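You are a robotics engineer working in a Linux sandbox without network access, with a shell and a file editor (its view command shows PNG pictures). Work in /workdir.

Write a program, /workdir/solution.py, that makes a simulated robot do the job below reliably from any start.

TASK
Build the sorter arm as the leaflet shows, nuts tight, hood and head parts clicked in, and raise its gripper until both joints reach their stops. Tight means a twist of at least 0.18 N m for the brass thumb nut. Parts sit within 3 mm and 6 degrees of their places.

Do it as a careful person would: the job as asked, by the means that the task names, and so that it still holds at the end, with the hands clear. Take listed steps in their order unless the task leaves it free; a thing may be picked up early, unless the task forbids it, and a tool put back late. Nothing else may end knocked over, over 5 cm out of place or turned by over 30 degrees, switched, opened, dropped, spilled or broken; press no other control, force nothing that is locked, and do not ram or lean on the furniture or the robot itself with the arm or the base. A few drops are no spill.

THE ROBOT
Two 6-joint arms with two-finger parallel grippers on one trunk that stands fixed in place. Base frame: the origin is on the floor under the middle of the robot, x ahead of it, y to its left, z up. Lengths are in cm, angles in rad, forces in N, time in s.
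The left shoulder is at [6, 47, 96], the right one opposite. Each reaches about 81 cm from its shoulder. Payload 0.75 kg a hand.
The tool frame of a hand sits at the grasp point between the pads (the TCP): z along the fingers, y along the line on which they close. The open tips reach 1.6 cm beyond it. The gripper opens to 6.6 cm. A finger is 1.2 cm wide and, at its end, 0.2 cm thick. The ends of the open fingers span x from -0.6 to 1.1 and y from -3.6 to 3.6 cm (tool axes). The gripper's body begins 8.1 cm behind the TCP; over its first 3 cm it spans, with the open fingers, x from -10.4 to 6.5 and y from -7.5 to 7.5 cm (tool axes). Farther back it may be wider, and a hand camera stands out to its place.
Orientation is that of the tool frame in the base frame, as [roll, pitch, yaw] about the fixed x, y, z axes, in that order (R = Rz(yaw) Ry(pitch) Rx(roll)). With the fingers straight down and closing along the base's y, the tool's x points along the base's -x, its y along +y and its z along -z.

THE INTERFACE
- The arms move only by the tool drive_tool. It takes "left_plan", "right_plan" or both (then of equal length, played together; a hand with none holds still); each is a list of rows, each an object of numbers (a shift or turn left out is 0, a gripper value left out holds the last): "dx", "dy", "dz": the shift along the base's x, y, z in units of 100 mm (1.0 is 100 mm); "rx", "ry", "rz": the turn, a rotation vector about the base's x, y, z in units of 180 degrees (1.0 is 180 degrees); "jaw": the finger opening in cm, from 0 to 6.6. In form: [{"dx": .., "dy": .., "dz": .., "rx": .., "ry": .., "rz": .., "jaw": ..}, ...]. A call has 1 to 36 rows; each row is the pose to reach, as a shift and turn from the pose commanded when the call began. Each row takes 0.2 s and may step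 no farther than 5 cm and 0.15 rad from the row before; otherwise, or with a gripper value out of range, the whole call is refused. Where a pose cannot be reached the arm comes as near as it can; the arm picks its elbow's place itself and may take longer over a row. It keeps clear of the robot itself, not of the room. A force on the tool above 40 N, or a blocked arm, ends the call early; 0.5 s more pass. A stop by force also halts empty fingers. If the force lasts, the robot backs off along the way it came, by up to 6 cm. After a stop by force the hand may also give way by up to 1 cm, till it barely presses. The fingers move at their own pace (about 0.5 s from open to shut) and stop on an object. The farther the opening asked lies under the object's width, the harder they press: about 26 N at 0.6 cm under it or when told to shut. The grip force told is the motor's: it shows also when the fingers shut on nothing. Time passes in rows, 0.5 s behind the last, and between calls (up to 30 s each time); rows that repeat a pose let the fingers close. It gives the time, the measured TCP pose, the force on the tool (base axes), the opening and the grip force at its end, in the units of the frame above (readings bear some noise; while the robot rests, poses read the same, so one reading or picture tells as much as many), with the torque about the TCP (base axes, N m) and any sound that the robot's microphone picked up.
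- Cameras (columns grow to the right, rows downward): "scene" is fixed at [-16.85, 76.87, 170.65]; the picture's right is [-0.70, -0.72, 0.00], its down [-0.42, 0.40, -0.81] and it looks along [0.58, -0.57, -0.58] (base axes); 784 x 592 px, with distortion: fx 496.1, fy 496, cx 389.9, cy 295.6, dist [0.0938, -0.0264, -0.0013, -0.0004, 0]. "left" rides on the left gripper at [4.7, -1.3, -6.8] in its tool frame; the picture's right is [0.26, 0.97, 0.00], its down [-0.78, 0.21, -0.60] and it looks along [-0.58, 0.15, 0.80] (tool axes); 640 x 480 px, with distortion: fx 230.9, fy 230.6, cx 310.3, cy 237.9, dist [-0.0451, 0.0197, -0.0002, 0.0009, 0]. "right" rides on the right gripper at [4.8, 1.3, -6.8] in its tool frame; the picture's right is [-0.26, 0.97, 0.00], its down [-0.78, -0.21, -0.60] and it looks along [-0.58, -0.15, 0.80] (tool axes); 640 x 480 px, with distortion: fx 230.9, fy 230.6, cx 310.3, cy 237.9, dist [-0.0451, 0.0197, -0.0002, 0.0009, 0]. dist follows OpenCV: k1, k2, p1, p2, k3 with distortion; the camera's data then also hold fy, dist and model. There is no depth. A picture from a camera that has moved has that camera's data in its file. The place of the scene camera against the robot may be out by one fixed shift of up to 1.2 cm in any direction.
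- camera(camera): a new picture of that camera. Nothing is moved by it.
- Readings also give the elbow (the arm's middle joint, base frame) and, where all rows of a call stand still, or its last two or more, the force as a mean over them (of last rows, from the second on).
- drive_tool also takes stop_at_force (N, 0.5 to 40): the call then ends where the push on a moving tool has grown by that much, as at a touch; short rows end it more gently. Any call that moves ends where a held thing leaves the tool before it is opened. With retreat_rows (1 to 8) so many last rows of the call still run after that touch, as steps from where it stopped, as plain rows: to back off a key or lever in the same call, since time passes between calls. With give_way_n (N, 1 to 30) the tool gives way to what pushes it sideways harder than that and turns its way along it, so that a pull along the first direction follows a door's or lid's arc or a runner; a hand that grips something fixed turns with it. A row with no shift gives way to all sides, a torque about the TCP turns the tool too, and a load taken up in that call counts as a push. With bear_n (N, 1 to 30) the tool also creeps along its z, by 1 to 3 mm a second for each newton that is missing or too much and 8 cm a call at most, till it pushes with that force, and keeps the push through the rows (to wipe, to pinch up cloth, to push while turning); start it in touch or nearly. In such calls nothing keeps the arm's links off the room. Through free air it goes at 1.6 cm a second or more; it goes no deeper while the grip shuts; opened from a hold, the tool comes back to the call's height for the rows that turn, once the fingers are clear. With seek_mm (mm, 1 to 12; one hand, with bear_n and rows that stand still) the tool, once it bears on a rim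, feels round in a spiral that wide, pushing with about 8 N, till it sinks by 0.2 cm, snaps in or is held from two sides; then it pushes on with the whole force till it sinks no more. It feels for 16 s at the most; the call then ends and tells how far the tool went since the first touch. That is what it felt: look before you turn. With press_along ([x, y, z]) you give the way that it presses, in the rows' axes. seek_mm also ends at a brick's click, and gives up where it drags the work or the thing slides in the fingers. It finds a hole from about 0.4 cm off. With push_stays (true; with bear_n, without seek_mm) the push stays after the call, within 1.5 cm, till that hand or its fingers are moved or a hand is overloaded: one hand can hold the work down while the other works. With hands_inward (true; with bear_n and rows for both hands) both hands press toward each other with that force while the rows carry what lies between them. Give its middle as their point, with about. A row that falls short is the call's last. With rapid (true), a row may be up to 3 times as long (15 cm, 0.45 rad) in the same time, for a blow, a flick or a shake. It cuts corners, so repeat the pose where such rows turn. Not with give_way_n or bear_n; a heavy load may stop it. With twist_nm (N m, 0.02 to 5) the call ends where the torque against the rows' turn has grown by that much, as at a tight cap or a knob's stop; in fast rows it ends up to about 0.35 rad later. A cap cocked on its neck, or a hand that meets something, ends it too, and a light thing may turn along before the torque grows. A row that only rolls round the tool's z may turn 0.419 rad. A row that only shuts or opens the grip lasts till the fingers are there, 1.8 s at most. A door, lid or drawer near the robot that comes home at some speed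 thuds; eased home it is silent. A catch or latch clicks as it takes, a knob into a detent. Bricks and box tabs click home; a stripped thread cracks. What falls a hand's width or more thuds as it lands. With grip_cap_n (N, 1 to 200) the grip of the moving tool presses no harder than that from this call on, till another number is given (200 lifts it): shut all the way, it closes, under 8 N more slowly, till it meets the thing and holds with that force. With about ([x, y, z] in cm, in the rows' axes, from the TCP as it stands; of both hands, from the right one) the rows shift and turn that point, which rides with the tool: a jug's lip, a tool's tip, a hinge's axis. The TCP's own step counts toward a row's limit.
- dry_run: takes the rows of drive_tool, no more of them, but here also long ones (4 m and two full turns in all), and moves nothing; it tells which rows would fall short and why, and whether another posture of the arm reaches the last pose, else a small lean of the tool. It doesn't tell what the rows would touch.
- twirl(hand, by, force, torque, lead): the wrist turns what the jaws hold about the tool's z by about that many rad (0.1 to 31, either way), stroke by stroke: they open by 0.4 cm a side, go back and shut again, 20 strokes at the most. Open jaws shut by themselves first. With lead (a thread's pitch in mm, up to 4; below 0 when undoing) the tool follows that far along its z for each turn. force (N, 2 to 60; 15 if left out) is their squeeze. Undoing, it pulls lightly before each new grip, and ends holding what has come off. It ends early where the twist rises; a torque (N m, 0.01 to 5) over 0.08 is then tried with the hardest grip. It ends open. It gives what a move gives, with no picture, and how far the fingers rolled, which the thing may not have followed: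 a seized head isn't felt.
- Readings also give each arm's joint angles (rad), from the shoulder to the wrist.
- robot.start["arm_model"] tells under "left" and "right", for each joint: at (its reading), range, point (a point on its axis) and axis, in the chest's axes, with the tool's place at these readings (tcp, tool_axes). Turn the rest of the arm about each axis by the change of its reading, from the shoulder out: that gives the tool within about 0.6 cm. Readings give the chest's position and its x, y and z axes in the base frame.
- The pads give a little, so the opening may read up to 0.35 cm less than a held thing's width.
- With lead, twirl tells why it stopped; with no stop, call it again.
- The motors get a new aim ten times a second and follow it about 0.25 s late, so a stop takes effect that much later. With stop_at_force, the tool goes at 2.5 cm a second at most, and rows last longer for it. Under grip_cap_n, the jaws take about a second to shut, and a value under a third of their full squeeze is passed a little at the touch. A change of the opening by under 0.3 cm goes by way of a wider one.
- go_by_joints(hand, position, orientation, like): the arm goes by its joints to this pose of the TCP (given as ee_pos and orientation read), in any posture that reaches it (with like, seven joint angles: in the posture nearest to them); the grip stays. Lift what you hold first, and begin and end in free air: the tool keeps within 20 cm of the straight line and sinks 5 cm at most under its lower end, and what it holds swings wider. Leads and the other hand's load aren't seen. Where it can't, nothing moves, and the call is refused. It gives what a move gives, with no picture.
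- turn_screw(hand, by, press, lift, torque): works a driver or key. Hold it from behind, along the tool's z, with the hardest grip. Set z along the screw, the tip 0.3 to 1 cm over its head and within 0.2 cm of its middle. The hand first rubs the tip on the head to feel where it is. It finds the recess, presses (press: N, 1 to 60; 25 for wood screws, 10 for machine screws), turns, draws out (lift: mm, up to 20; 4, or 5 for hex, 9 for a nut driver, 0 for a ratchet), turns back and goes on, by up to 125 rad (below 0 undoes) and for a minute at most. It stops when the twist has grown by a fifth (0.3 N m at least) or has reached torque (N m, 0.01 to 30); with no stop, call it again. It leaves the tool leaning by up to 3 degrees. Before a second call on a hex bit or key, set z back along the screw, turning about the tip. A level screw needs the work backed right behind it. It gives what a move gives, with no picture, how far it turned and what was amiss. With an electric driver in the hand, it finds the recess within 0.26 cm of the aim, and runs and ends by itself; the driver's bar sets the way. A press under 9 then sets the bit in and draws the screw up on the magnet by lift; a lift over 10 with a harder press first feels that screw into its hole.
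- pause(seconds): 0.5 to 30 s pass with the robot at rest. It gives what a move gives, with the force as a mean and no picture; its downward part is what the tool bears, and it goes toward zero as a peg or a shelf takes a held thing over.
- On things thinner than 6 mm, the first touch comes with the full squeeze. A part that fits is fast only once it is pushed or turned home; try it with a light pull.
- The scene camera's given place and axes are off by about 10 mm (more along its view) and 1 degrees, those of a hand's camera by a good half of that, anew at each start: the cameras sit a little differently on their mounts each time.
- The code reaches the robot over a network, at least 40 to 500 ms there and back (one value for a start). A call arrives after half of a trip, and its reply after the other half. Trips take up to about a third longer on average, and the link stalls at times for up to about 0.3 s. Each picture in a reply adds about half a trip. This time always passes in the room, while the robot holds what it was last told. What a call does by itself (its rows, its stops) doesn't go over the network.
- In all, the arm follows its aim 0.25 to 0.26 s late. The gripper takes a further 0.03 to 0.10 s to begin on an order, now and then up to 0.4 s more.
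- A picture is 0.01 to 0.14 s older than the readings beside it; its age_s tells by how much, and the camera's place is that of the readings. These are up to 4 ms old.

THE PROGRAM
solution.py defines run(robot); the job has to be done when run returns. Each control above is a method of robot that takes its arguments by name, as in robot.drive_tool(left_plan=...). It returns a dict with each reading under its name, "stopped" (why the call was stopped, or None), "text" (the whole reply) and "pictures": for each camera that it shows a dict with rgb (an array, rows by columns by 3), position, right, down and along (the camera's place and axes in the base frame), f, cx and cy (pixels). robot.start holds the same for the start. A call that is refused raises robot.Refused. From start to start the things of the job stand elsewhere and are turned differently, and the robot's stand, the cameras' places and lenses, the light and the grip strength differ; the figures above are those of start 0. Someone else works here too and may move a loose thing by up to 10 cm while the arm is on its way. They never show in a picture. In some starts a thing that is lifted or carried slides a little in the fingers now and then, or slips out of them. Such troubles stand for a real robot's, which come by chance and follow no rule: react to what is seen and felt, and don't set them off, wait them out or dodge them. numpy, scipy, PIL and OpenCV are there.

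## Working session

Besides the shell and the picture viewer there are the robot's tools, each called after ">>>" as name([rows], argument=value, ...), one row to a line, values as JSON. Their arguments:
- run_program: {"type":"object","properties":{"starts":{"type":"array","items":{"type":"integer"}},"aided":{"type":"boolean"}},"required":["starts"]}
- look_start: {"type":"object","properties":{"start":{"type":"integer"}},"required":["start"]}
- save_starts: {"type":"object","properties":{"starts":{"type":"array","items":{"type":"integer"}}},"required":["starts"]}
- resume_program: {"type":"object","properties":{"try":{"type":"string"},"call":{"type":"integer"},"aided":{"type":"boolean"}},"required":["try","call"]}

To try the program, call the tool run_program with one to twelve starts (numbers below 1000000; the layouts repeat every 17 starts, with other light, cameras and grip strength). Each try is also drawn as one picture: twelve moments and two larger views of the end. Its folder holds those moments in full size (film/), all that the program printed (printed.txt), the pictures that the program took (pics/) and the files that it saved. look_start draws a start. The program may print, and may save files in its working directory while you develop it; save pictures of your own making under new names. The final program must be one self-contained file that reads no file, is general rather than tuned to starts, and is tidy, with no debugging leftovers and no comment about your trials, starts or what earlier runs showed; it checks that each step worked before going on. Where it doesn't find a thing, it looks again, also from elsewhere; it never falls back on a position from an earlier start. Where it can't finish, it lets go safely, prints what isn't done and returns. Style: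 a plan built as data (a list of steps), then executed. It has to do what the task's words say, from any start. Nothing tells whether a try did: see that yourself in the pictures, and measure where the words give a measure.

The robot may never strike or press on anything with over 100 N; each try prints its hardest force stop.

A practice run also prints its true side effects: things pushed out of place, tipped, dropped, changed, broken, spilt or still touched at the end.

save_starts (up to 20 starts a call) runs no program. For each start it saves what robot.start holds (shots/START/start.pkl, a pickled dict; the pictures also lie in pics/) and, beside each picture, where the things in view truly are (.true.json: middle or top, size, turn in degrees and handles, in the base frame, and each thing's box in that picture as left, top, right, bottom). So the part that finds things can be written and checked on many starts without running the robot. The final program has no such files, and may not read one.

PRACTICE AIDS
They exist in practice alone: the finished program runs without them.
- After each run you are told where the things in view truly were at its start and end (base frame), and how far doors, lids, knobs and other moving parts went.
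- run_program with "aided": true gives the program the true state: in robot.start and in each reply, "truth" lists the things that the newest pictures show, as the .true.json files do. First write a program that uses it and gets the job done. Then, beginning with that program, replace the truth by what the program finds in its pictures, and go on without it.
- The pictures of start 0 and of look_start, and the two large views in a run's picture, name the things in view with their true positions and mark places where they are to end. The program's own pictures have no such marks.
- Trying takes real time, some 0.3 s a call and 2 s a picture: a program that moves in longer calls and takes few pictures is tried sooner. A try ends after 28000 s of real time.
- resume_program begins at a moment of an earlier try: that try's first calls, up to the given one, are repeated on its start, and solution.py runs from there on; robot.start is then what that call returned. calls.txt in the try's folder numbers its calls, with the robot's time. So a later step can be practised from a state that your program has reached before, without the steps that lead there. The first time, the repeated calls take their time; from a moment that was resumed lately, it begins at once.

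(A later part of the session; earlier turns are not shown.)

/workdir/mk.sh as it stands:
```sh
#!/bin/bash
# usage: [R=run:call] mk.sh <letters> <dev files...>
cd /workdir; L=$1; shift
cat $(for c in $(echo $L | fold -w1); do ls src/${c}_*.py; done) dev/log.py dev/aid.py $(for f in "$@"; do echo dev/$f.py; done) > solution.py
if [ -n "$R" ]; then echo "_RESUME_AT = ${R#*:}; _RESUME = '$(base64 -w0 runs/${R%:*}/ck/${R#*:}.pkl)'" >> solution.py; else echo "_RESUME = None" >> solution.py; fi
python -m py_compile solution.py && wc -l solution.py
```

>>> resume_program(try="024_start110", call=761, aided=true)

```text
start 110: the program ran to its end; ended at 1665 s after 28 calls; force stops 0; side effects: none; picture: runs/030_start110/film.png
truly, at the start (base frame, cm): sorter arm base middle [46.5, 11.1, 81.4], turned -90.0 degrees; large servo middle [43.4, 49.4, 76.6], turned -100.0 degrees; servo strap middle [49.1, 49.5, 76.5], turned -90.0 degrees; large servo middle [40.9, 40.5, 76.6], turned 90.0 degrees; servo strap middle [54.1, 49.5, 76.5], turned -90.0 degrees; turret servo middle [48.0, -15.8, 78.4], turned -105.0 degrees; servo board middle [52.2, -33.3, 76.2], turned -22.0 degrees; battery pack middle [39.1, -21.2, 76.4], turned -104.0 degrees; brass thumb nut middle [34.7, 42.0, 75.7], turned 123.0 degrees; brass thumb nut middle [47.5, 40.4, 76.1], turned 12.0 degrees; board hood middle [52.3, -25.5, 76.9], turned -90.0 degrees; wrist servo middle [41.3, -42.4, 76.6], turned 27.0 degrees; wrist camera middle [46.0, -41.9, 77.2], turned -40.0 degrees; claw gripper middle [40.4, -35.5, 76.5], turned -177.0 degrees; upper arm middle [47.5, 15.2, 89.7], turned to -0.0 degrees (shut 0.0, open 30.0); forearm middle [47.5, 3.2, 87.8], turned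 to -0.0 degrees (shut 0.0, open 25.0)
truly, at the end (base frame, cm): sorter arm base middle [46.4, 11.1, 81.4], turned -90.0 degrees; large servo middle [52.1, 20.0, 83.5], turned 91.0 degrees; servo strap middle [53.1, 20.0, 85.1], turned -90.0 degrees; large servo middle [42.6, 19.9, 83.5], turned -90.0 degrees; servo strap middle [41.6, 19.8, 85.1], turned -90.0 degrees; turret servo middle [46.3, 26.5, 80.1], turned -90.0 degrees; servo board middle [40.5, 8.9, 78.8], turned -90.0 degrees; battery pack middle [40.5, -0.6, 78.1], turned -90.0 degrees; brass thumb nut middle [41.5, 25.1, 86.1], turned -156.0 degrees; brass thumb nut middle [53.1, 25.2, 86.1], turned 89.0 degrees; board hood middle [40.4, 8.8, 78.6], turned -90.0 degrees; wrist servo middle [47.5, 0.6, 86.4], turned -89.0 degrees; claw gripper middle [40.4, -35.5, 76.5], turned -177.0 degrees; forearm middle [47.5, 3.3, 87.8], turned to 0.0 degrees (shut 0.0, open 25.0); upper arm middle [47.4, 15.3, 89.7], turned to 0.0 degrees (shut 0.0, open 30.0); cross screwdriver middle [61.5, -10.0, 76.5], turned -82.0 degrees
truly, parts that move: upper arm turns from 0 (shut) to 30 (open) degrees: -0 at the start, -0 to -0 on the way, 0 at the end; forearm turns from 0 (shut) to 25 (open) degrees: -0 at the start, -0 to -0 on the way, 0 at the end
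```

```bash
cd /workdir; cut -c1-150 runs/030_start110/notes.txt
```

```text
767 wrist servo right 180/25 1.86 
771  turn 0.95 0.63 49.51 20.17
774  at 0.96 [-0.7 0.7 0.3|-0.2 0.1 -0.0]
774  turn 0.96 0.66 61.27 25.94
777  held 0.95 [-0.2 -0.1 0.3|0.0 0.0 0.1] -0.11
777 MARK 15 held
779   see 0.79 0.90 [1.8 0.2 21.5|0.4 -0.2 0.5] T[1.0 1.0 21.0|t1 1.0] F0
781   see 0.75 0.86 [0.2 -0.9 10.7|-0.5 0.1 -0.1] T[-1.0 0.0 9.0|t1 0.0] F-0
784    !  heard=snap
785   touch 0.75 0.82 [-0.3 0.3 0.6|-0.2 -0.1 -0.1] T[-1.0 1.0 0.0|t0 1.0] F8
789  done 0.84 [-0.1 -0.1 0.6|-0.0 -0.1 -0.4] T[-1.0 1.0 0.0|t0 1.0]
789 MARK 16 step
789 MARK 17 step
789 FINISHED
```

```bash
cd /workdir; for r in runs/02[23479]_*; do grep -H "TROUBLE" $r/notes.txt 2>/dev/null | sed 's/runs\///; s/_start/_/; s/\/notes.txt//; s/TROUBLE //' | awk '{k=$0; sub(/^[^ ]+ /,"",k); if (k!=p) print; p=k}' | head -5; done | cut -c1-140; grep -H "held thing left" runs/02[2347]_*/notes.txt | cut -c1-60 | awk -F: '{print $1}' | uniq -c
```

```text
022_100:33 turret servo in its pocket the turret servo slipped out of the fingers
022_100:87 turret servo in its pocket the turret servo is not to be seen
022_101:557 wrist camera in its place it lies the other way round
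022_101:611 arm raised to its stops the head is not seen at the top
022_102:105 turret servo in its pocket the turret servo does not go into its place
022_102:675 wrist camera in its place the wrist camera does not go into its place
022_102:839 claw in its place the claw does not go into its place
022_102:892 arm raised to its stops the head is not seen at the top
022_103:237 thumb nut 1 on its stud the thumb nut lies tilted
022_103:427 thumb nut 2 on its stud the thumb nut lies tilted
022_104:111 turret servo in its pocket the turret servo does not go into its place
022_105:561 servo board on its pins the servo board lies tilted
022_105:640 hood in its place the hood is not to be seen
022_106:211 strap 1 on its posts no hand can bring the strap to its place
022_106:873 arm raised to its stops the left arm fell short
022_106:884 arm raised to its stops the head is not seen at the top
022_107:142 turret servo in its pocket the turret servo does not go into its place
022_107:317 large servo 2 in its cradle the base is not where it was
022_107:716 thumb nut 1 tight the nut does not get tight
022_107:948 thumb nut 1 tight the left arm does not reach
022_107:1374 wrist servo in its place the base is not where it was
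023_119:63 wrist camera in its place the right arm does not reach
023_119:115 wrist camera in its place the wrist camera does not go into its place
023_119:262 arm raised to its stops the head is not seen at the top
023_125:190 arm raised to its stops the head is not seen at the top
023_134:167 arm raised to its stops the left arm fell short
024_108:209 thumb nut 1 on its stud the thumb nut lies tilted
024_108:344 thumb nut 2 on its stud the thumb nut slipped out of the fingers
024_108:446 servo board on its pins the fingers did not close on the servo board
024_108:454 servo board on its pins the right arm fell short
024_109:807 claw in its place the claw is not where it was
024_110:612 hood in its place the hood does not go into its place
024_110:801 wrist servo clicked in the wrist servo does not click in
024_112:1018 thumb nut 2 tight the nut does not get tight
024_113:421 thumb nut 1 tight the thumb nut is not seen on its stud
024_113:437 thumb nut 1 tight the base is not where it was
024_113:484 thumb nut 1 tight the thumb nut does not go into its place
024_113:603 thumb nut 1 tight the left arm does not reach
024_113:609 thumb nut 1 tight stopped in row 6 (left hand): the force on the tool passed its limit at 40 N (the readings are from after the 
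024_114:33 turret servo in its pocket the turret servo slipped out of the fingers
024_115:196 thumb nut 1 on its stud the thumb nut lies tilted
024_115:564 hood in its place the hood does not go into its place
024_116:57 turret servo in its pocket the turret servo slipped out of the fingers
024_116:60 turret servo in its pocket stopped in row 1 (left hand): the held thing left the tool; the commanded pose is now the measured one
024_116:114 turret servo in its pocket the turret servo is not to be seen
024_136:552 servo board on its pins the servo board lies tilted
024_151:58 battery in its bay no free way for the right arm
024_151:111 battery in its bay the battery slipped out of the fingers
024_151:122 battery in its bay the battery is not where it was
024_151:140 battery in its bay no free way for the right arm
027_151:65 battery in its bay the base is not where it was
027_151:135 battery in its bay the battery does not go into its place
      1 runs/022_start102/notes.txt
     13 runs/022_start107/notes.txt
      1 runs/024_start108/notes.txt
      1 runs/024_start109/notes.txt
      2 runs/024_start110/notes.txt
      4 runs/024_start112/notes.txt
      3 runs/024_start113/notes.txt
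      2 runs/024_start116/notes.txt
      2 runs/024_start141/notes.txt
      1 runs/024_start151/notes.txt
```

```bash
cd /workdir; rm -rf runs/02[789]_*/pics runs/02[789]_*/film runs/030_*/pics; df -h /workdir | tail -1; ./mk.sh abcdefghi full
```

```text
/dev/vda        252G  2.1G   80G   3% /
2416 solution.py
```

>>> run_program(starts=[205,207,212,215,216,218,219,209,206,217], aided=true)

```text
start 205: the program ran to its end; ended at 1293 s after 708 calls; force stops 0; side effects: none; picture: runs/031_start205/film.png
truly, at the start (base frame, cm): sorter arm base middle [51.5, 6.0, 81.4], turned -90.0 degrees; large servo middle [47.1, 48.5, 76.6], turned -32.0 degrees; servo strap middle [53.7, 44.5, 76.5], turned -90.0 degrees; large servo middle [45.5, 35.5, 76.6], turned 90.0 degrees; servo strap middle [58.7, 44.5, 76.5], turned -90.0 degrees; turret servo middle [46.5, -20.0, 78.4], turned -90.0 degrees; servo board middle [57.0, -21.3, 77.0], turned -90.0 degrees; battery pack middle [48.4, -28.1, 76.4], turned 53.0 degrees; brass thumb nut middle [58.3, 34.2, 76.1], turned 162.0 degrees; brass thumb nut middle [54.4, 54.5, 75.9], turned 22.0 degrees; board hood middle [57.3, -30.5, 76.9], turned -90.0 degrees; wrist servo middle [38.9, -31.7, 76.6], turned 146.0 degrees; wrist camera middle [48.9, -46.4, 77.2], turned -101.0 degrees; claw gripper middle [48.7, -37.6, 76.5], turned -90.0 degrees; forearm middle [52.5, -1.8, 87.8], turned to -0.0 degrees (shut 0.0, open 25.0); upper arm middle [52.5, 10.2, 89.7], turned to -0.0 degrees (shut 0.0, open 30.0)
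truly, at the end (base frame, cm): sorter arm base middle [51.4, 6.1, 81.4], turned -90.0 degrees; large servo middle [57.2, 14.8, 83.5], turned 91.0 degrees; servo strap middle [58.3, 14.9, 85.1], turned -90.0 degrees; large servo middle [47.7, 14.8, 83.5], turned -90.0 degrees; servo strap middle [46.6, 14.8, 85.1], turned 90.0 degrees; turret servo middle [51.4, 21.4, 80.1], turned -90.0 degrees; servo board middle [45.5, 3.8, 78.8], turned -90.0 degrees; battery pack middle [45.5, -5.7, 78.1], turned 90.0 degrees; brass thumb nut middle [58.2, 20.0, 86.1], turned 146.0 degrees; brass thumb nut middle [46.6, 20.0, 86.1], turned 0.0 degrees; board hood middle [45.4, 3.8, 78.6], turned -90.0 degrees; wrist servo middle [52.5, -1.3, 101.2], turned -89.0 degrees; wrist camera middle [52.5, -2.5, 103.9], turned -90.0 degrees; claw gripper middle [52.5, -6.2, 107.4], turned -90.0 degrees; grey servo tray middle [51.1, 40.4, 75.6], turned -90.0 degrees; upper arm middle [52.4, 12.8, 91.5], turned to 30.0 degrees (shut 0.0, open 30.0)
truly, parts that move: forearm turns from 0 (shut) to 25 (open) degrees: -0 at the start, -0 to 25 on the way, 25 at the end; upper arm turns from 0 (shut) to 30 (open) degrees: -0 at the start, -0 to 30 on the way, 30 at the end; controller power button slides from 0 (shut) to 2 (open) mm: -0 at the start, -0 to -0 on the way, -0 at the end
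thumb nut 1 on its stud: the thumb nut lies tilted

start 207: the program ran to its end; ended at 1134 s after 700 calls; force stops 0; side effects: none; picture: runs/031_start207/film.png
truly, at the start (base frame, cm): sorter arm base middle [46.5, 6.1, 81.4], turned -90.0 degrees; large servo middle [41.2, 48.2, 76.6], turned -92.0 degrees; servo strap middle [48.5, 45.8, 76.5], turned -92.0 degrees; large servo middle [40.4, 39.7, 76.6], turned -81.0 degrees; servo strap middle [53.5, 45.6, 76.5], turned -92.0 degrees; turret servo middle [41.5, -20.0, 78.4], turned -90.0 degrees; servo board middle [49.1, -20.3, 76.9], turned -70.0 degrees; battery pack middle [39.9, -28.5, 76.4], turned -90.0 degrees; brass thumb nut middle [32.2, 24.6, 75.7], turned -44.0 degrees; brass thumb nut middle [54.1, 31.8, 76.1], turned -86.0 degrees; board hood middle [49.0, -35.9, 76.9], turned 173.0 degrees; wrist servo middle [33.6, 11.6, 76.6], turned 148.0 degrees; wrist camera middle [38.4, -36.3, 77.6], turned 29.0 degrees; claw gripper middle [47.6, -47.5, 76.1], turned 170.0 degrees; upper arm middle [47.5, 10.2, 89.7], turned to -0.0 degrees (shut 0.0, open 30.0); forearm middle [47.5, -1.8, 87.8], turned to -0.0 degrees (shut 0.0, open 25.0)
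truly, at the end (base frame, cm): sorter arm base middle [46.3, 6.1, 81.4], turned -89.0 degrees; large servo middle [52.0, 14.9, 83.5], turned 90.0 degrees; servo strap middle [41.5, 14.8, 85.1], turned -89.0 degrees; large servo middle [42.4, 14.8, 83.5], turned -89.0 degrees; servo strap middle [53.1, 14.9, 85.1], turned 90.0 degrees; turret servo middle [46.2, 21.4, 80.1], turned -90.0 degrees; servo board middle [40.4, 3.8, 78.8], turned -89.0 degrees; battery pack middle [40.5, -5.6, 78.1], turned -90.0 degrees; brass thumb nut middle [41.4, 20.0, 86.1], turned 80.0 degrees; brass thumb nut middle [53.0, 20.2, 86.1], turned 6.0 degrees; board hood middle [40.4, 3.8, 78.6], turned -90.0 degrees; wrist servo middle [47.4, -1.3, 101.2], turned -88.0 degrees; wrist camera middle [47.4, -2.4, 103.9], turned -89.0 degrees; claw gripper middle [47.5, -6.2, 107.4], turned -89.0 degrees; grey servo tray middle [45.8, 41.8, 75.6], turned -92.0 degrees; upper arm middle [47.3, 12.8, 91.5], turned to 30.0 degrees (shut 0.0, open 30.0)
truly, parts that move: upper arm turns from 0 (shut) to 30 (open) degrees: -0 at the start, -0 to 30 on the way, 30 at the end; forearm turns from 0 (shut) to 25 (open) degrees: -0 at the start, -0 to 25 on the way, 25 at the end; controller power button slides from 0 (shut) to 2 (open) mm: -0 at the start, -0 to -0 on the way, -0 at the end
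battery in its bay: the battery is not where it was
servo board on its pins: the servo board lies tilted

start 212: the program ran to its end; ended at 1227 s after 637 calls; force stops 0; side effects: none; picture: runs/031_start212/film.png
truly, at the start (base frame, cm): sorter arm base middle [46.5, 11.0, 81.4], turned -90.0 degrees; large servo middle [43.4, 49.4, 76.6], turned -100.0 degrees; servo strap middle [49.1, 49.5, 76.5], turned -90.0 degrees; large servo middle [40.9, 40.5, 76.6], turned 90.0 degrees; servo strap middle [54.1, 49.5, 76.5], turned -90.0 degrees; turret servo middle [48.0, -15.8, 78.4], turned -105.0 degrees; servo board middle [52.2, -33.3, 76.2], turned -22.0 degrees; battery pack middle [39.1, -21.2, 76.4], turned -104.0 degrees; brass thumb nut middle [34.7, 42.0, 75.7], turned 123.0 degrees; brass thumb nut middle [47.5, 40.4, 76.1], turned 12.0 degrees; board hood middle [52.3, -25.5, 76.9], turned -90.0 degrees; wrist servo middle [41.3, -42.4, 76.6], turned 27.0 degrees; wrist camera middle [46.0, -41.9, 77.2], turned -40.0 degrees; claw gripper middle [40.4, -35.6, 76.5], turned -177.0 degrees; forearm middle [47.5, 3.2, 87.8], turned to -0.0 degrees (shut 0.0, open 25.0); upper arm middle [47.5, 15.2, 89.7], turned to -0.0 degrees (shut 0.0, open 30.0)
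truly, at the end (base frame, cm): sorter arm base middle [46.4, 11.1, 81.4], turned -89.0 degrees; large servo middle [52.1, 19.9, 83.5], turned 91.0 degrees; servo strap middle [41.5, 19.8, 85.1], turned -90.0 degrees; large servo middle [42.5, 19.8, 83.5], turned -89.0 degrees; servo strap middle [53.1, 19.9, 85.1], turned -89.0 degrees; turret servo middle [46.2, 26.4, 80.1], turned -90.0 degrees; servo board middle [40.4, 8.9, 78.8], turned -90.0 degrees; battery pack middle [40.4, -0.7, 78.1], turned -89.0 degrees; brass thumb nut middle [41.4, 25.0, 86.1], turned -153.0 degrees; brass thumb nut middle [53.0, 25.1, 86.1], turned 91.0 degrees; board hood middle [40.4, 8.8, 78.6], turned -90.0 degrees; wrist servo middle [47.4, 3.7, 101.2], turned -89.0 degrees; wrist camera middle [47.4, 2.6, 103.9], turned -90.0 degrees; claw gripper middle [47.5, -1.2, 107.4], turned -90.0 degrees; upper arm middle [47.3, 17.8, 91.5], turned to 30.0 degrees (shut 0.0, open 30.0); grey servo tray middle [46.5, 45.5, 75.6], turned -90.0 degrees
truly, parts that move: forearm turns from 0 (shut) to 25 (open) degrees: -0 at the start, -0 to 25 on the way, 25 at the end; upper arm turns from 0 (shut) to 30 (open) degrees: -0 at the start, -0 to 30 on the way, 30 at the end; controller power button slides from 0 (shut) to 2 (open) mm: -0 at the start, -0 to -0 on the way, -0 at the end

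start 215: the program ran to its end; ended at 1369 s after 759 calls; force stops 0; side effects: none; picture: runs/031_start215/film.png
truly, at the start (base frame, cm): sorter arm base middle [51.5, 1.0, 81.4], turned -90.0 degrees; large servo middle [46.7, 41.7, 76.6], turned -90.0 degrees; servo strap middle [54.1, 39.5, 76.5], turned -90.0 degrees; large servo middle [45.9, 32.0, 76.6], turned 166.0 degrees; servo strap middle [59.1, 39.5, 76.5], turned -90.0 degrees; turret servo middle [47.5, -21.8, 78.4], turned -90.0 degrees; servo board middle [56.5, -24.0, 77.0], turned -91.0 degrees; battery pack middle [44.3, -31.0, 76.4], turned -91.0 degrees; brass thumb nut middle [53.1, 27.5, 76.1], turned -90.0 degrees; brass thumb nut middle [49.4, 53.8, 75.7], turned 68.0 degrees; board hood middle [49.7, -55.6, 76.5], turned -102.0 degrees; wrist servo middle [55.3, -34.0, 77.0], turned 104.0 degrees; wrist camera middle [56.9, -51.0, 77.2], turned 104.0 degrees; claw gripper middle [48.0, -40.1, 76.5], turned -91.0 degrees; upper arm middle [52.5, 5.2, 89.7], turned to -0.0 degrees (shut 0.0, open 30.0); forearm middle [52.5, -6.8, 87.8], turned to -0.0 degrees (shut 0.0, open 25.0)
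truly, at the end (base frame, cm): sorter arm base middle [51.3, 1.1, 81.4], turned -89.0 degrees; large servo middle [57.0, 10.0, 83.5], turned 91.0 degrees; servo strap middle [58.1, 9.9, 85.1], turned -89.0 degrees; large servo middle [47.4, 9.8, 83.5], turned -89.0 degrees; servo strap middle [46.5, 9.8, 85.1], turned 91.0 degrees; turret servo middle [51.2, 16.4, 80.1], turned -89.0 degrees; servo board middle [45.4, -1.2, 78.8], turned -90.0 degrees; battery pack middle [45.4, -10.7, 78.1], turned -89.0 degrees; brass thumb nut middle [46.4, 15.0, 86.1], turned 5.0 degrees; brass thumb nut middle [58.0, 15.1, 86.1], turned 163.0 degrees; board hood middle [45.3, -1.2, 78.6], turned -90.0 degrees; wrist servo middle [52.4, -6.3, 101.2], turned -88.0 degrees; wrist camera middle [52.4, -7.4, 103.9], turned -90.0 degrees; claw gripper middle [52.5, -11.2, 107.4], turned -89.0 degrees; grey servo tray middle [51.5, 35.5, 75.6], turned -90.0 degrees; cream head tray middle [50.9, -32.1, 75.6], turned -91.0 degrees
truly, parts that move: upper arm turns from 0 (shut) to 30 (open) degrees: -0 at the start, -0 to 30 on the way, 30 at the end; forearm turns from 0 (shut) to 25 (open) degrees: -0 at the start, -0 to 25 on the way, 25 at the end; controller power button slides from 0 (shut) to 2 (open) mm: -0 at the start, -0 to -0 on the way, -0 at the end

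start 216: the program ran to its end; ended at 1414 s after 876 calls; force stops 0; side effects: none; picture: runs/031_start216/film.png
truly, at the start (base frame, cm): sorter arm base middle [41.5, -4.0, 81.4], turned -90.0 degrees; large servo middle [37.6, 39.0, 76.6], turned -57.0 degrees; servo strap middle [44.1, 34.5, 76.5], turned -90.0 degrees; large servo middle [35.9, 25.5, 76.6], turned 90.0 degrees; servo strap middle [49.1, 34.5, 76.5], turned -90.0 degrees; turret servo middle [41.8, -25.1, 78.0], turned 88.0 degrees; servo board middle [30.5, -46.8, 76.8], turned -136.0 degrees; battery pack middle [33.8, -36.4, 76.4], turned -120.0 degrees; brass thumb nut middle [28.7, 34.4, 75.7], turned -74.0 degrees; brass thumb nut middle [48.8, 19.8, 76.1], turned -12.0 degrees; board hood middle [46.8, -42.0, 76.9], turned -178.0 degrees; wrist servo middle [40.1, -57.8, 76.6], turned 95.0 degrees; wrist camera middle [43.2, -47.7, 77.6], turned -74.0 degrees; claw gripper middle [37.8, -47.5, 76.5], turned -90.0 degrees; upper arm middle [42.5, 0.2, 89.7], turned to -0.0 degrees (shut 0.0, open 30.0); forearm middle [42.5, -11.8, 87.8], turned to -0.0 degrees (shut 0.0, open 25.0)
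truly, at the end (base frame, cm): sorter arm base middle [41.4, -3.8, 81.4], turned -90.0 degrees; large servo middle [47.2, 4.9, 83.5], turned 90.0 degrees; servo strap middle [48.2, 4.9, 85.1], turned 90.0 degrees; large servo middle [37.6, 4.8, 83.5], turned -90.0 degrees; servo strap middle [36.5, 4.8, 85.1], turned 90.0 degrees; turret servo middle [41.3, 11.4, 80.1], turned -90.0 degrees; servo board middle [35.4, -6.1, 78.8], turned -89.0 degrees; battery pack middle [35.5, -15.6, 78.1], turned -90.0 degrees; brass thumb nut middle [36.5, 10.1, 86.1], turned 15.0 degrees; brass thumb nut middle [48.1, 10.2, 86.1], turned 105.0 degrees; board hood middle [35.4, -6.1, 78.6], turned 90.0 degrees; wrist servo middle [42.4, -11.2, 101.2], turned -89.0 degrees; wrist camera middle [42.4, -12.4, 103.9], turned -90.0 degrees; claw gripper middle [42.5, -16.2, 107.4], turned -89.0 degrees; cream head tray middle [40.7, -39.5, 75.6], turned -90.0 degrees; forearm middle [42.4, -8.6, 99.8], turned to 25.0 degrees (shut 0.0, open 25.0)
truly, parts that move: upper arm turns from 0 (shut) to 30 (open) degrees: -0 at the start, -0 to 30 on the way, 30 at the end; forearm turns from 0 (shut) to 25 (open) degrees: -0 at the start, -0 to 25 on the way, 25 at the end; controller power button slides from 0 (shut) to 2 (open) mm: -0 at the start, -0 to -0 on the way, -0 at the end

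start 218: the program ran to its end; ended at 1426 s after 777 calls; force stops 0; side effects: none; picture: runs/031_start218/film.png
truly, at the start (base frame, cm): sorter arm base middle [41.5, 11.0, 81.4], turned -90.0 degrees; large servo middle [39.0, 47.9, 76.6], turned 91.0 degrees; servo strap middle [44.2, 50.4, 76.5], turned -90.0 degrees; large servo middle [37.3, 37.1, 76.6], turned -89.0 degrees; servo strap middle [49.2, 50.4, 76.5], turned -90.0 degrees; turret servo middle [45.2, -34.4, 78.4], turned -177.0 degrees; servo board middle [34.4, -13.5, 76.5], turned 1.0 degrees; battery pack middle [44.4, -43.7, 76.0], turned 172.0 degrees; brass thumb nut middle [43.3, 35.2, 76.1], turned 127.0 degrees; brass thumb nut middle [33.7, 46.4, 76.1], turned 6.0 degrees; board hood middle [47.3, -25.5, 76.9], turned -90.0 degrees; wrist servo middle [28.9, -20.4, 76.6], turned 103.0 degrees; wrist camera middle [29.8, -32.3, 77.2], turned 3.0 degrees; claw gripper middle [31.8, -26.5, 76.5], turned 166.0 degrees; forearm middle [42.5, 3.2, 87.8], turned to -0.0 degrees (shut 0.0, open 25.0); upper arm middle [42.5, 15.2, 89.7], turned to -0.0 degrees (shut 0.0, open 30.0)
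truly, at the end (base frame, cm): sorter arm base middle [41.4, 11.1, 81.4], turned -90.0 degrees; large servo middle [37.6, 19.8, 83.5], turned -90.0 degrees; servo strap middle [36.6, 19.8, 85.1], turned -90.0 degrees; servo board middle [35.5, 8.9, 78.8], turned -90.0 degrees; battery pack middle [35.5, -0.7, 78.1], turned -90.0 degrees; board hood middle [35.4, 8.8, 78.6], turned -90.0 degrees; wrist servo middle [42.5, 3.7, 101.2], turned -90.0 degrees; wrist camera middle [42.5, 2.6, 103.9], turned -90.0 degrees; claw gripper middle [42.5, -1.2, 107.4], turned -90.0 degrees; upper arm middle [42.4, 17.8, 91.5], turned to 30.0 degrees (shut 0.0, open 30.0); grey servo tray middle [41.7, 46.3, 75.6], turned -90.0 degrees; cream head tray middle [41.5, -24.5, 75.6], turned -90.0 degrees; forearm middle [42.5, 6.4, 99.8], turned to 25.0 degrees (shut 0.0, open 25.0)
truly, parts that move: forearm turns from 0 (shut) to 25 (open) degrees: -0 at the start, -0 to 25 on the way, 25 at the end; upper arm turns from 0 (shut) to 30 (open) degrees: -0 at the start, -0 to 30 on the way, 30 at the end; controller power button slides from 0 (shut) to 2 (open) mm: -0 at the start, -0 to -0 on the way, -0 at the end
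hood in its place: the hood slipped out of the fingers

start 219: the program ran to its end; ended at 1283 s after 569 calls; force stops 21, the hardest at 48 N; side effects: none; picture: runs/031_start219/film.png
truly, at the start (base frame, cm): sorter arm base middle [35.4, 5.2, 81.4], turned 83.0 degrees; large servo middle [32.0, 41.6, 76.6], turned -112.0 degrees; servo strap middle [38.3, 43.6, 76.5], turned -89.0 degrees; large servo middle [28.5, 29.9, 76.6], turned 83.0 degrees; servo strap middle [43.3, 43.7, 76.5], turned -89.0 degrees; turret servo middle [35.4, -20.6, 78.4], turned -146.0 degrees; servo board middle [43.7, -20.3, 77.0], turned -52.0 degrees; battery pack middle [28.6, -48.0, 76.0], turned -33.0 degrees; brass thumb nut middle [33.7, 53.7, 75.9], turned -99.0 degrees; brass thumb nut middle [44.5, 29.7, 76.1], turned 41.0 degrees; board hood middle [42.3, -30.5, 76.9], turned -90.0 degrees; wrist servo middle [29.1, -23.2, 77.0], turned 134.0 degrees; wrist camera middle [35.9, -27.7, 77.6], turned -21.0 degrees; claw gripper middle [41.9, -45.0, 76.1], turned 14.0 degrees; upper arm middle [33.9, 1.2, 89.7], turned to -0.0 degrees (shut 0.0, open 30.0); forearm middle [35.4, 13.1, 87.8], turned to -0.0 degrees (shut 0.0, open 25.0)
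truly, at the end (base frame, cm): sorter arm base middle [35.4, 5.2, 81.4], turned 83.0 degrees; large servo middle [38.2, -4.0, 83.5], turned 83.0 degrees; servo strap middle [27.7, -2.8, 85.1], turned -97.0 degrees; large servo middle [28.6, -2.9, 83.5], turned -97.0 degrees; servo strap middle [39.2, -4.2, 85.1], turned 83.0 degrees; turret servo middle [33.6, -10.0, 80.1], turned 84.0 degrees; servo board middle [43.7, -20.3, 77.0], turned -52.0 degrees; battery pack middle [42.8, 16.1, 78.1], turned 83.0 degrees; brass thumb nut middle [30.2, 54.3, 75.7], turned -126.0 degrees; brass thumb nut middle [27.0, -7.9, 86.1], turned 76.0 degrees; board hood middle [42.3, -30.5, 76.9], turned -90.0 degrees; wrist servo middle [29.1, -23.2, 77.0], turned 134.0 degrees; wrist camera middle [35.9, -27.7, 77.6], turned -21.0 degrees; claw gripper middle [41.9, -45.0, 76.1], turned 14.0 degrees; grey servo tray middle [35.9, 39.5, 75.6], turned -89.0 degrees; medium eight-millimetre bolt middle [50.8, 57.2, 75.5], turned -80.0 degrees
truly, parts that move: upper arm turns from 0 (shut) to 30 (open) degrees: -0 at the start, -0 to 0.1 on the way, -0 at the end; forearm turns from 0 (shut) to 25 (open) degrees: -0 at the start, -0 to 0.1 on the way, -0 at the end; controller power button slides from 0 (shut) to 2 (open) mm: -0 at the start, -0 to -0 on the way, -0 at the end
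battery in its bay: the base is not where it was
large servo 2 in its cradle: the large servo is not where it was
thumb nut 1 on its stud: the thumb nut lies tilted
thumb nut 2 on its stud: the thumb nut slipped out of the fingers
thumb nut 2 on its stud: the fingers do not get round the thumb nut
thumb nut 2 on its stud: the fingers do not get round the thumb nut
thumb nut 2 on its stud: the fingers do not get round the thumb nut
thumb nut 2 on its stud: the fingers do not get round the thumb nut
thumb nut 2 on its stud: the fingers do not get round the thumb nut
thumb nut 2 on its stud: the fingers do not get round the thumb nut
thumb nut 2 on its stud: the fingers did not close on the thumb nut

start 209: the program ran to its end; ended at 1748 s after 1066 calls; force stops 0; side effects: none; picture: runs/031_start209/film.png
truly, at the start (base frame, cm): sorter arm base middle [51.5, 1.0, 81.4], turned -90.0 degrees; large servo middle [43.9, 43.9, 76.6], turned 150.0 degrees; servo strap middle [53.0, 41.6, 76.5], turned -91.0 degrees; large servo middle [44.8, 32.6, 76.6], turned 89.0 degrees; servo strap middle [58.0, 41.5, 76.5], turned -91.0 degrees; turret servo middle [45.2, -30.1, 78.4], turned 11.0 degrees; servo board middle [55.5, -25.4, 77.0], turned 148.0 degrees; battery pack middle [43.7, -54.3, 76.0], turned -20.0 degrees; brass thumb nut middle [46.6, 26.0, 76.2], turned -34.0 degrees; brass thumb nut middle [38.8, 18.3, 75.7], turned 110.0 degrees; board hood middle [54.1, -34.5, 76.9], turned 116.0 degrees; wrist servo middle [39.4, -25.5, 76.6], turned -84.0 degrees; wrist camera middle [42.7, -43.0, 77.6], turned -109.0 degrees; claw gripper middle [44.4, -37.6, 76.5], turned 178.0 degrees; upper arm middle [52.5, 5.2, 89.7], turned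 to -0.0 degrees (shut 0.0, open 30.0); forearm middle [52.5, -6.8, 87.8], turned to -0.0 degrees (shut 0.0, open 25.0)
truly, at the end (base frame, cm): sorter arm base middle [51.5, 1.1, 81.4], turned -90.0 degrees; large servo middle [57.3, 9.9, 83.5], turned 90.0 degrees; servo strap middle [58.4, 9.9, 85.1], turned -90.0 degrees; large servo middle [47.8, 9.8, 83.5], turned -90.0 degrees; servo strap middle [46.7, 9.9, 85.1], turned 90.0 degrees; turret servo middle [51.5, 16.4, 80.1], turned -90.0 degrees; servo board middle [45.5, -1.1, 78.8], turned -90.0 degrees; battery pack middle [45.6, -10.6, 78.1], turned 90.0 degrees; brass thumb nut middle [58.3, 15.1, 86.1], turned 19.0 degrees; brass thumb nut middle [46.7, 15.1, 86.1], turned -137.0 degrees; board hood middle [45.5, -1.1, 78.6], turned -91.0 degrees; wrist servo middle [52.5, -6.3, 101.2], turned -89.0 degrees; wrist camera middle [52.5, -7.4, 103.9], turned -90.0 degrees; claw gripper middle [52.5, -11.2, 107.4], turned -90.0 degrees; grey servo tray middle [50.4, 37.8, 75.6], turned -91.0 degrees; cream head tray middle [51.5, -34.5, 75.6], turned -90.0 degrees
truly, parts that move: upper arm turns from 0 (shut) to 30 (open) degrees: -0 at the start, -0 to 30 on the way, 30 at the end; forearm turns from 0 (shut) to 25 (open) degrees: -0 at the start, -0 to 25 on the way, 25 at the end; controller power button slides from 0 (shut) to 2 (open) mm: -0 at the start, -0 to -0 on the way, -0 at the end

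start 206: the program ran to its end; ended at 1174 s after 712 calls; force stops 0; side effects: none; picture: runs/031_start206/film.png
truly, at the start (base frame, cm): sorter arm base middle [43.3, -3.4, 81.4], turned -90.0 degrees; large servo middle [43.3, 35.5, 76.6], turned 2.0 degrees; servo strap middle [49.1, 34.5, 76.5], turned -90.0 degrees; large servo middle [40.9, 25.5, 76.6], turned 90.0 degrees; servo strap middle [54.1, 34.5, 76.5], turned -90.0 degrees; turret servo middle [51.7, -60.4, 78.0], turned -117.0 degrees; servo board middle [52.0, -31.3, 77.0], turned -90.0 degrees; battery pack middle [44.7, -34.4, 76.4], turned 123.0 degrees; brass thumb nut middle [33.4, 31.8, 75.7], turned 96.0 degrees; brass thumb nut middle [34.6, 40.6, 75.7], turned 136.0 degrees; board hood middle [52.3, -40.5, 76.9], turned -90.0 degrees; wrist servo middle [41.7, -56.8, 76.6], turned -42.0 degrees; wrist camera middle [55.0, -48.8, 77.6], turned 149.0 degrees; claw gripper middle [48.6, -48.5, 76.5], turned -178.0 degrees; upper arm middle [44.3, 0.7, 89.7], turned to -0.0 degrees (shut 0.0, open 30.0); forearm middle [44.3, -11.3, 87.8], turned to -0.0 degrees (shut 0.0, open 25.0)
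truly, at the end (base frame, cm): sorter arm base middle [43.4, -3.4, 81.4], turned -90.0 degrees; large servo middle [49.1, 5.3, 83.5], turned 91.0 degrees; servo strap middle [38.5, 5.3, 85.1], turned 90.0 degrees; large servo middle [39.5, 5.3, 83.5], turned -90.0 degrees; servo strap middle [50.2, 5.3, 85.1], turned -90.0 degrees; turret servo middle [43.4, 11.8, 80.1], turned -90.0 degrees; servo board middle [37.3, -5.7, 78.8], turned -90.0 degrees; battery pack middle [37.4, -15.2, 78.1], turned -90.0 degrees; brass thumb nut middle [38.6, 10.5, 86.1], turned -159.0 degrees; board hood middle [37.4, -5.7, 78.6], turned -91.0 degrees; cream head tray middle [46.5, -39.5, 75.6], turned -90.0 degrees; forearm middle [44.4, -8.2, 99.8], turned to 25.0 degrees (shut 0.0, open 25.0); grey servo tray middle [46.5, 30.5, 75.6], turned -90.0 degrees; upper arm middle [44.4, 3.3, 91.5], turned to 30.0 degrees (shut 0.0, open 30.0)
truly, parts that move: upper arm turns from 0 (shut) to 30 (open) degrees: -0 at the start, -0 to 30 on the way, 30 at the end; forearm turns from 0 (shut) to 25 (open) degrees: -0 at the start, -0 to 25 on the way, 25 at the end; controller power button slides from 0 (shut) to 2 (open) mm: -0 at the start, -0 to -0 on the way, -0 at the end
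large servo 2 in its cradle: the large servo slipped out of the fingers
hood in its place: the hood is not where it was

start 217: the program ran to its end; ended at 1300 s after 805 calls; force stops 0; side effects: none; picture: runs/031_start217/film.png
truly, at the start (base frame, cm): sorter arm base middle [41.5, 11.0, 81.4], turned -90.0 degrees; large servo middle [34.6, 51.1, 76.6], turned 70.0 degrees; servo strap middle [43.7, 49.8, 76.5], turned -95.0 degrees; large servo middle [34.8, 41.5, 76.6], turned 85.0 degrees; servo strap middle [48.7, 49.4, 76.5], turned -95.0 degrees; turret servo middle [37.0, -14.2, 78.4], turned -161.0 degrees; servo board middle [43.4, -13.7, 77.0], turned -121.0 degrees; battery pack middle [34.2, -23.6, 76.4], turned -89.0 degrees; brass thumb nut middle [37.6, 34.6, 76.2], turned 46.0 degrees; board hood middle [46.6, -25.3, 76.9], turned -89.0 degrees; wrist servo middle [45.3, -42.9, 76.6], turned 130.0 degrees; wrist camera middle [47.9, -35.5, 77.6], turned -177.0 degrees; claw gripper middle [39.0, -34.9, 76.5], turned -13.0 degrees; forearm middle [42.5, 3.2, 87.8], turned to -0.0 degrees (shut 0.0, open 25.0); upper arm middle [42.5, 15.2, 89.7], turned to -0.0 degrees (shut 0.0, open 30.0); vented controller lid middle [60.9, 32.8, 78.4], turned -61.0 degrees
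truly, at the end (base frame, cm): sorter arm base middle [41.5, 11.1, 81.4], turned -90.0 degrees; large servo middle [37.6, 19.8, 83.5], turned -89.0 degrees; servo strap middle [48.3, 19.8, 85.1], turned -90.0 degrees; large servo middle [47.3, 19.8, 83.5], turned 90.0 degrees; servo strap middle [36.7, 19.7, 85.1], turned -89.0 degrees; servo board middle [35.5, 8.8, 78.8], turned -90.0 degrees; battery pack middle [35.6, -0.7, 78.1], turned 90.0 degrees; board hood middle [35.5, 8.8, 78.6], turned -90.0 degrees; upper arm middle [42.5, 17.8, 91.5], turned to 30.0 degrees (shut 0.0, open 30.0); grey servo tray middle [40.8, 46.0, 75.6], turned -95.0 degrees; cream head tray middle [40.8, -24.4, 75.6], turned -89.0 degrees; forearm middle [42.5, 6.3, 99.8], turned to 25.0 degrees (shut 0.0, open 25.0)
truly, parts that move: forearm turns from 0 (shut) to 25 (open) degrees: -0 at the start, -0 to 25 on the way, 25 at the end; upper arm turns from 0 (shut) to 30 (open) degrees: -0 at the start, -0 to 30 on the way, 30 at the end; controller power button slides from 0 (shut) to 2 (open) mm: -0 at the start, -0 to -0 on the way, -0 at the end
battery in its bay: the battery slipped out of the fingers
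```

```bash
cd /workdir; ls; ls runs | tail -15; cd dev; python chk.py 031
```

```text
__pycache__
dev
final.sh
mk.sh
pics
runs
shots
solution.py
src
src_bak1
src_bak2
src_bak3
src_bak4
src_bak5
src_bak6
start0
v
027_start116
027_start151
028_start15
029_start113
030_start110
031_start205
031_start206
031_start207
031_start209
031_start212
031_start215
031_start216
031_start217
031_start218
031_start219
031_start205 709 FIN troubles 1 snaps 4 joints [1. 1.] base moved 0.1 | 
031_start206 713 FIN troubles 2 snaps 4 joints [1. 1.] base moved 0.1 | 
031_start207 701 FIN troubles 2 snaps 4 joints [1. 1.] base moved 0.2 | 
031_start209 1067 FIN troubles 0 snaps 4 joints [1. 1.] base moved 0.1 | 
031_start212 638 FIN troubles 0 snaps 4 joints [1. 1.] base moved 0.1 | 
031_start215 760 FIN troubles 0 snaps 4 joints [1. 1.] base moved 0.2 | 
031_start216 877 FIN troubles 0 snaps 4 joints [1. 1.] base moved 0.2 | 
031_start217 806 FIN troubles 1 snaps 4 joints [1. 1.] base moved 0.1 | 
031_start218 778 FIN troubles 1 snaps 4 joints [1. 1.] base moved 0.1 | 
031_start219 570 no troubles 11 snaps 0 joints [-0. -0.] base moved 0.0 | thumb nut MISSING ; servo board MISSING ; hood MISSING ; wrist servo MISSING ; wrist camera MISSING ; claw MISSING
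```

```bash
cd /workdir; wc -l src/*; cat src/i_main.py; cat final.sh mk.sh
```

```text
   143 src/a_kin.py
   140 src/b_solid.py
   195 src/c_models.py
   221 src/d_vision.py
   242 src/e_arm.py
   391 src/f_world.py
   336 src/g_plan.py
   574 src/h_skills.py
    53 src/i_main.py
  2295 total


# ---------------------------------------------------------------- the job

@dataclass(frozen=True)
class Step:
    goal: str
    skill: object
    seat: Seat = None


PLAN = [
    Step('base found', Worker.find_base),
    Step('parts found', Worker.survey),
    Step('turret servo in its pocket', Worker.put, TURRET_POCKET),
    Step('battery in its bay', Worker.put, BATTERY_BAY),
    *(Step(f'large servo {k} in its cradle', Worker.put, seat) for k, seat in enumerate(CRADLES, 1)),
    *(Step(f'strap {k} on its posts', Worker.put, seat) for k, seat in enumerate(STRAP_POSTS, 1)),
    *(Step(f'thumb nut {k} {goal}', skill, seat) for k, seat in enumerate(STUDS, 1)
      for goal, skill in (('on its stud', Worker.start_nut), ('tight', Worker.tighten))),
    Step('servo board on its pins', Worker.put, BOARD_PINS),
    *(Step(f'{seat.kind} {goal}', skill, seat) for seat in (HOOD_PAD, *HEAD_POCKETS)
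      for goal, skill in (('in its place', Worker.put), ('clicked in', Worker.click))),
    Step('arm raised to its stops', Worker.lift_arm),
    Step('hands clear', Worker.stand_clear),
]
ATTEMPTS = 8


def carry_out(worker, step):
    worker.setbacks, worker.choice, worker.base_hidden = [], None, False
    for attempt in range(ATTEMPTS):
        worker.attempt = attempt
        try:
            if attempt:
                worker.recover()
            step.skill(worker, *[step.seat] if step.seat else [])
            return True
        except (Trouble, worker.robot.Refused) as trouble:
            print(f'{step.goal}: {trouble}')
            note('TROUBLE', step.goal, trouble)  # dev
            mark('trouble')  # dev
    return False


def run(robot):
    worker = Worker(robot)
    for number, step in enumerate(PLAN):
        if not carry_out(worker, step):
            carry_out(worker, PLAN[-1])
            print('Not done:', ', '.join(step.goal for step in PLAN[number:-1]) or step.goal)
            return
    print('The sorter arm is built and raised.')
#!/bin/bash
cd /workdir; cat src/*.py | grep -v '# dev$' > solution.py; python -m py_compile solution.py && wc -l solution.py
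#!/bin/bash
# usage: [R=run:call] mk.sh <letters> <dev files...>
cd /workdir; L=$1; shift
cat $(for c in $(echo $L | fold -w1); do ls src/${c}_*.py; done) dev/log.py dev/aid.py $(for f in "$@"; do echo dev/$f.py; done) > solution.py
if [ -n "$R" ]; then echo "_RESUME_AT = ${R#*:}; _RESUME = '$(base64 -w0 runs/${R%:*}/ck/${R#*:}.pkl)'" >> solution.py; else echo "_RESUME = None" >> solution.py; fi
python -m py_compile solution.py && wc -l solution.py
```

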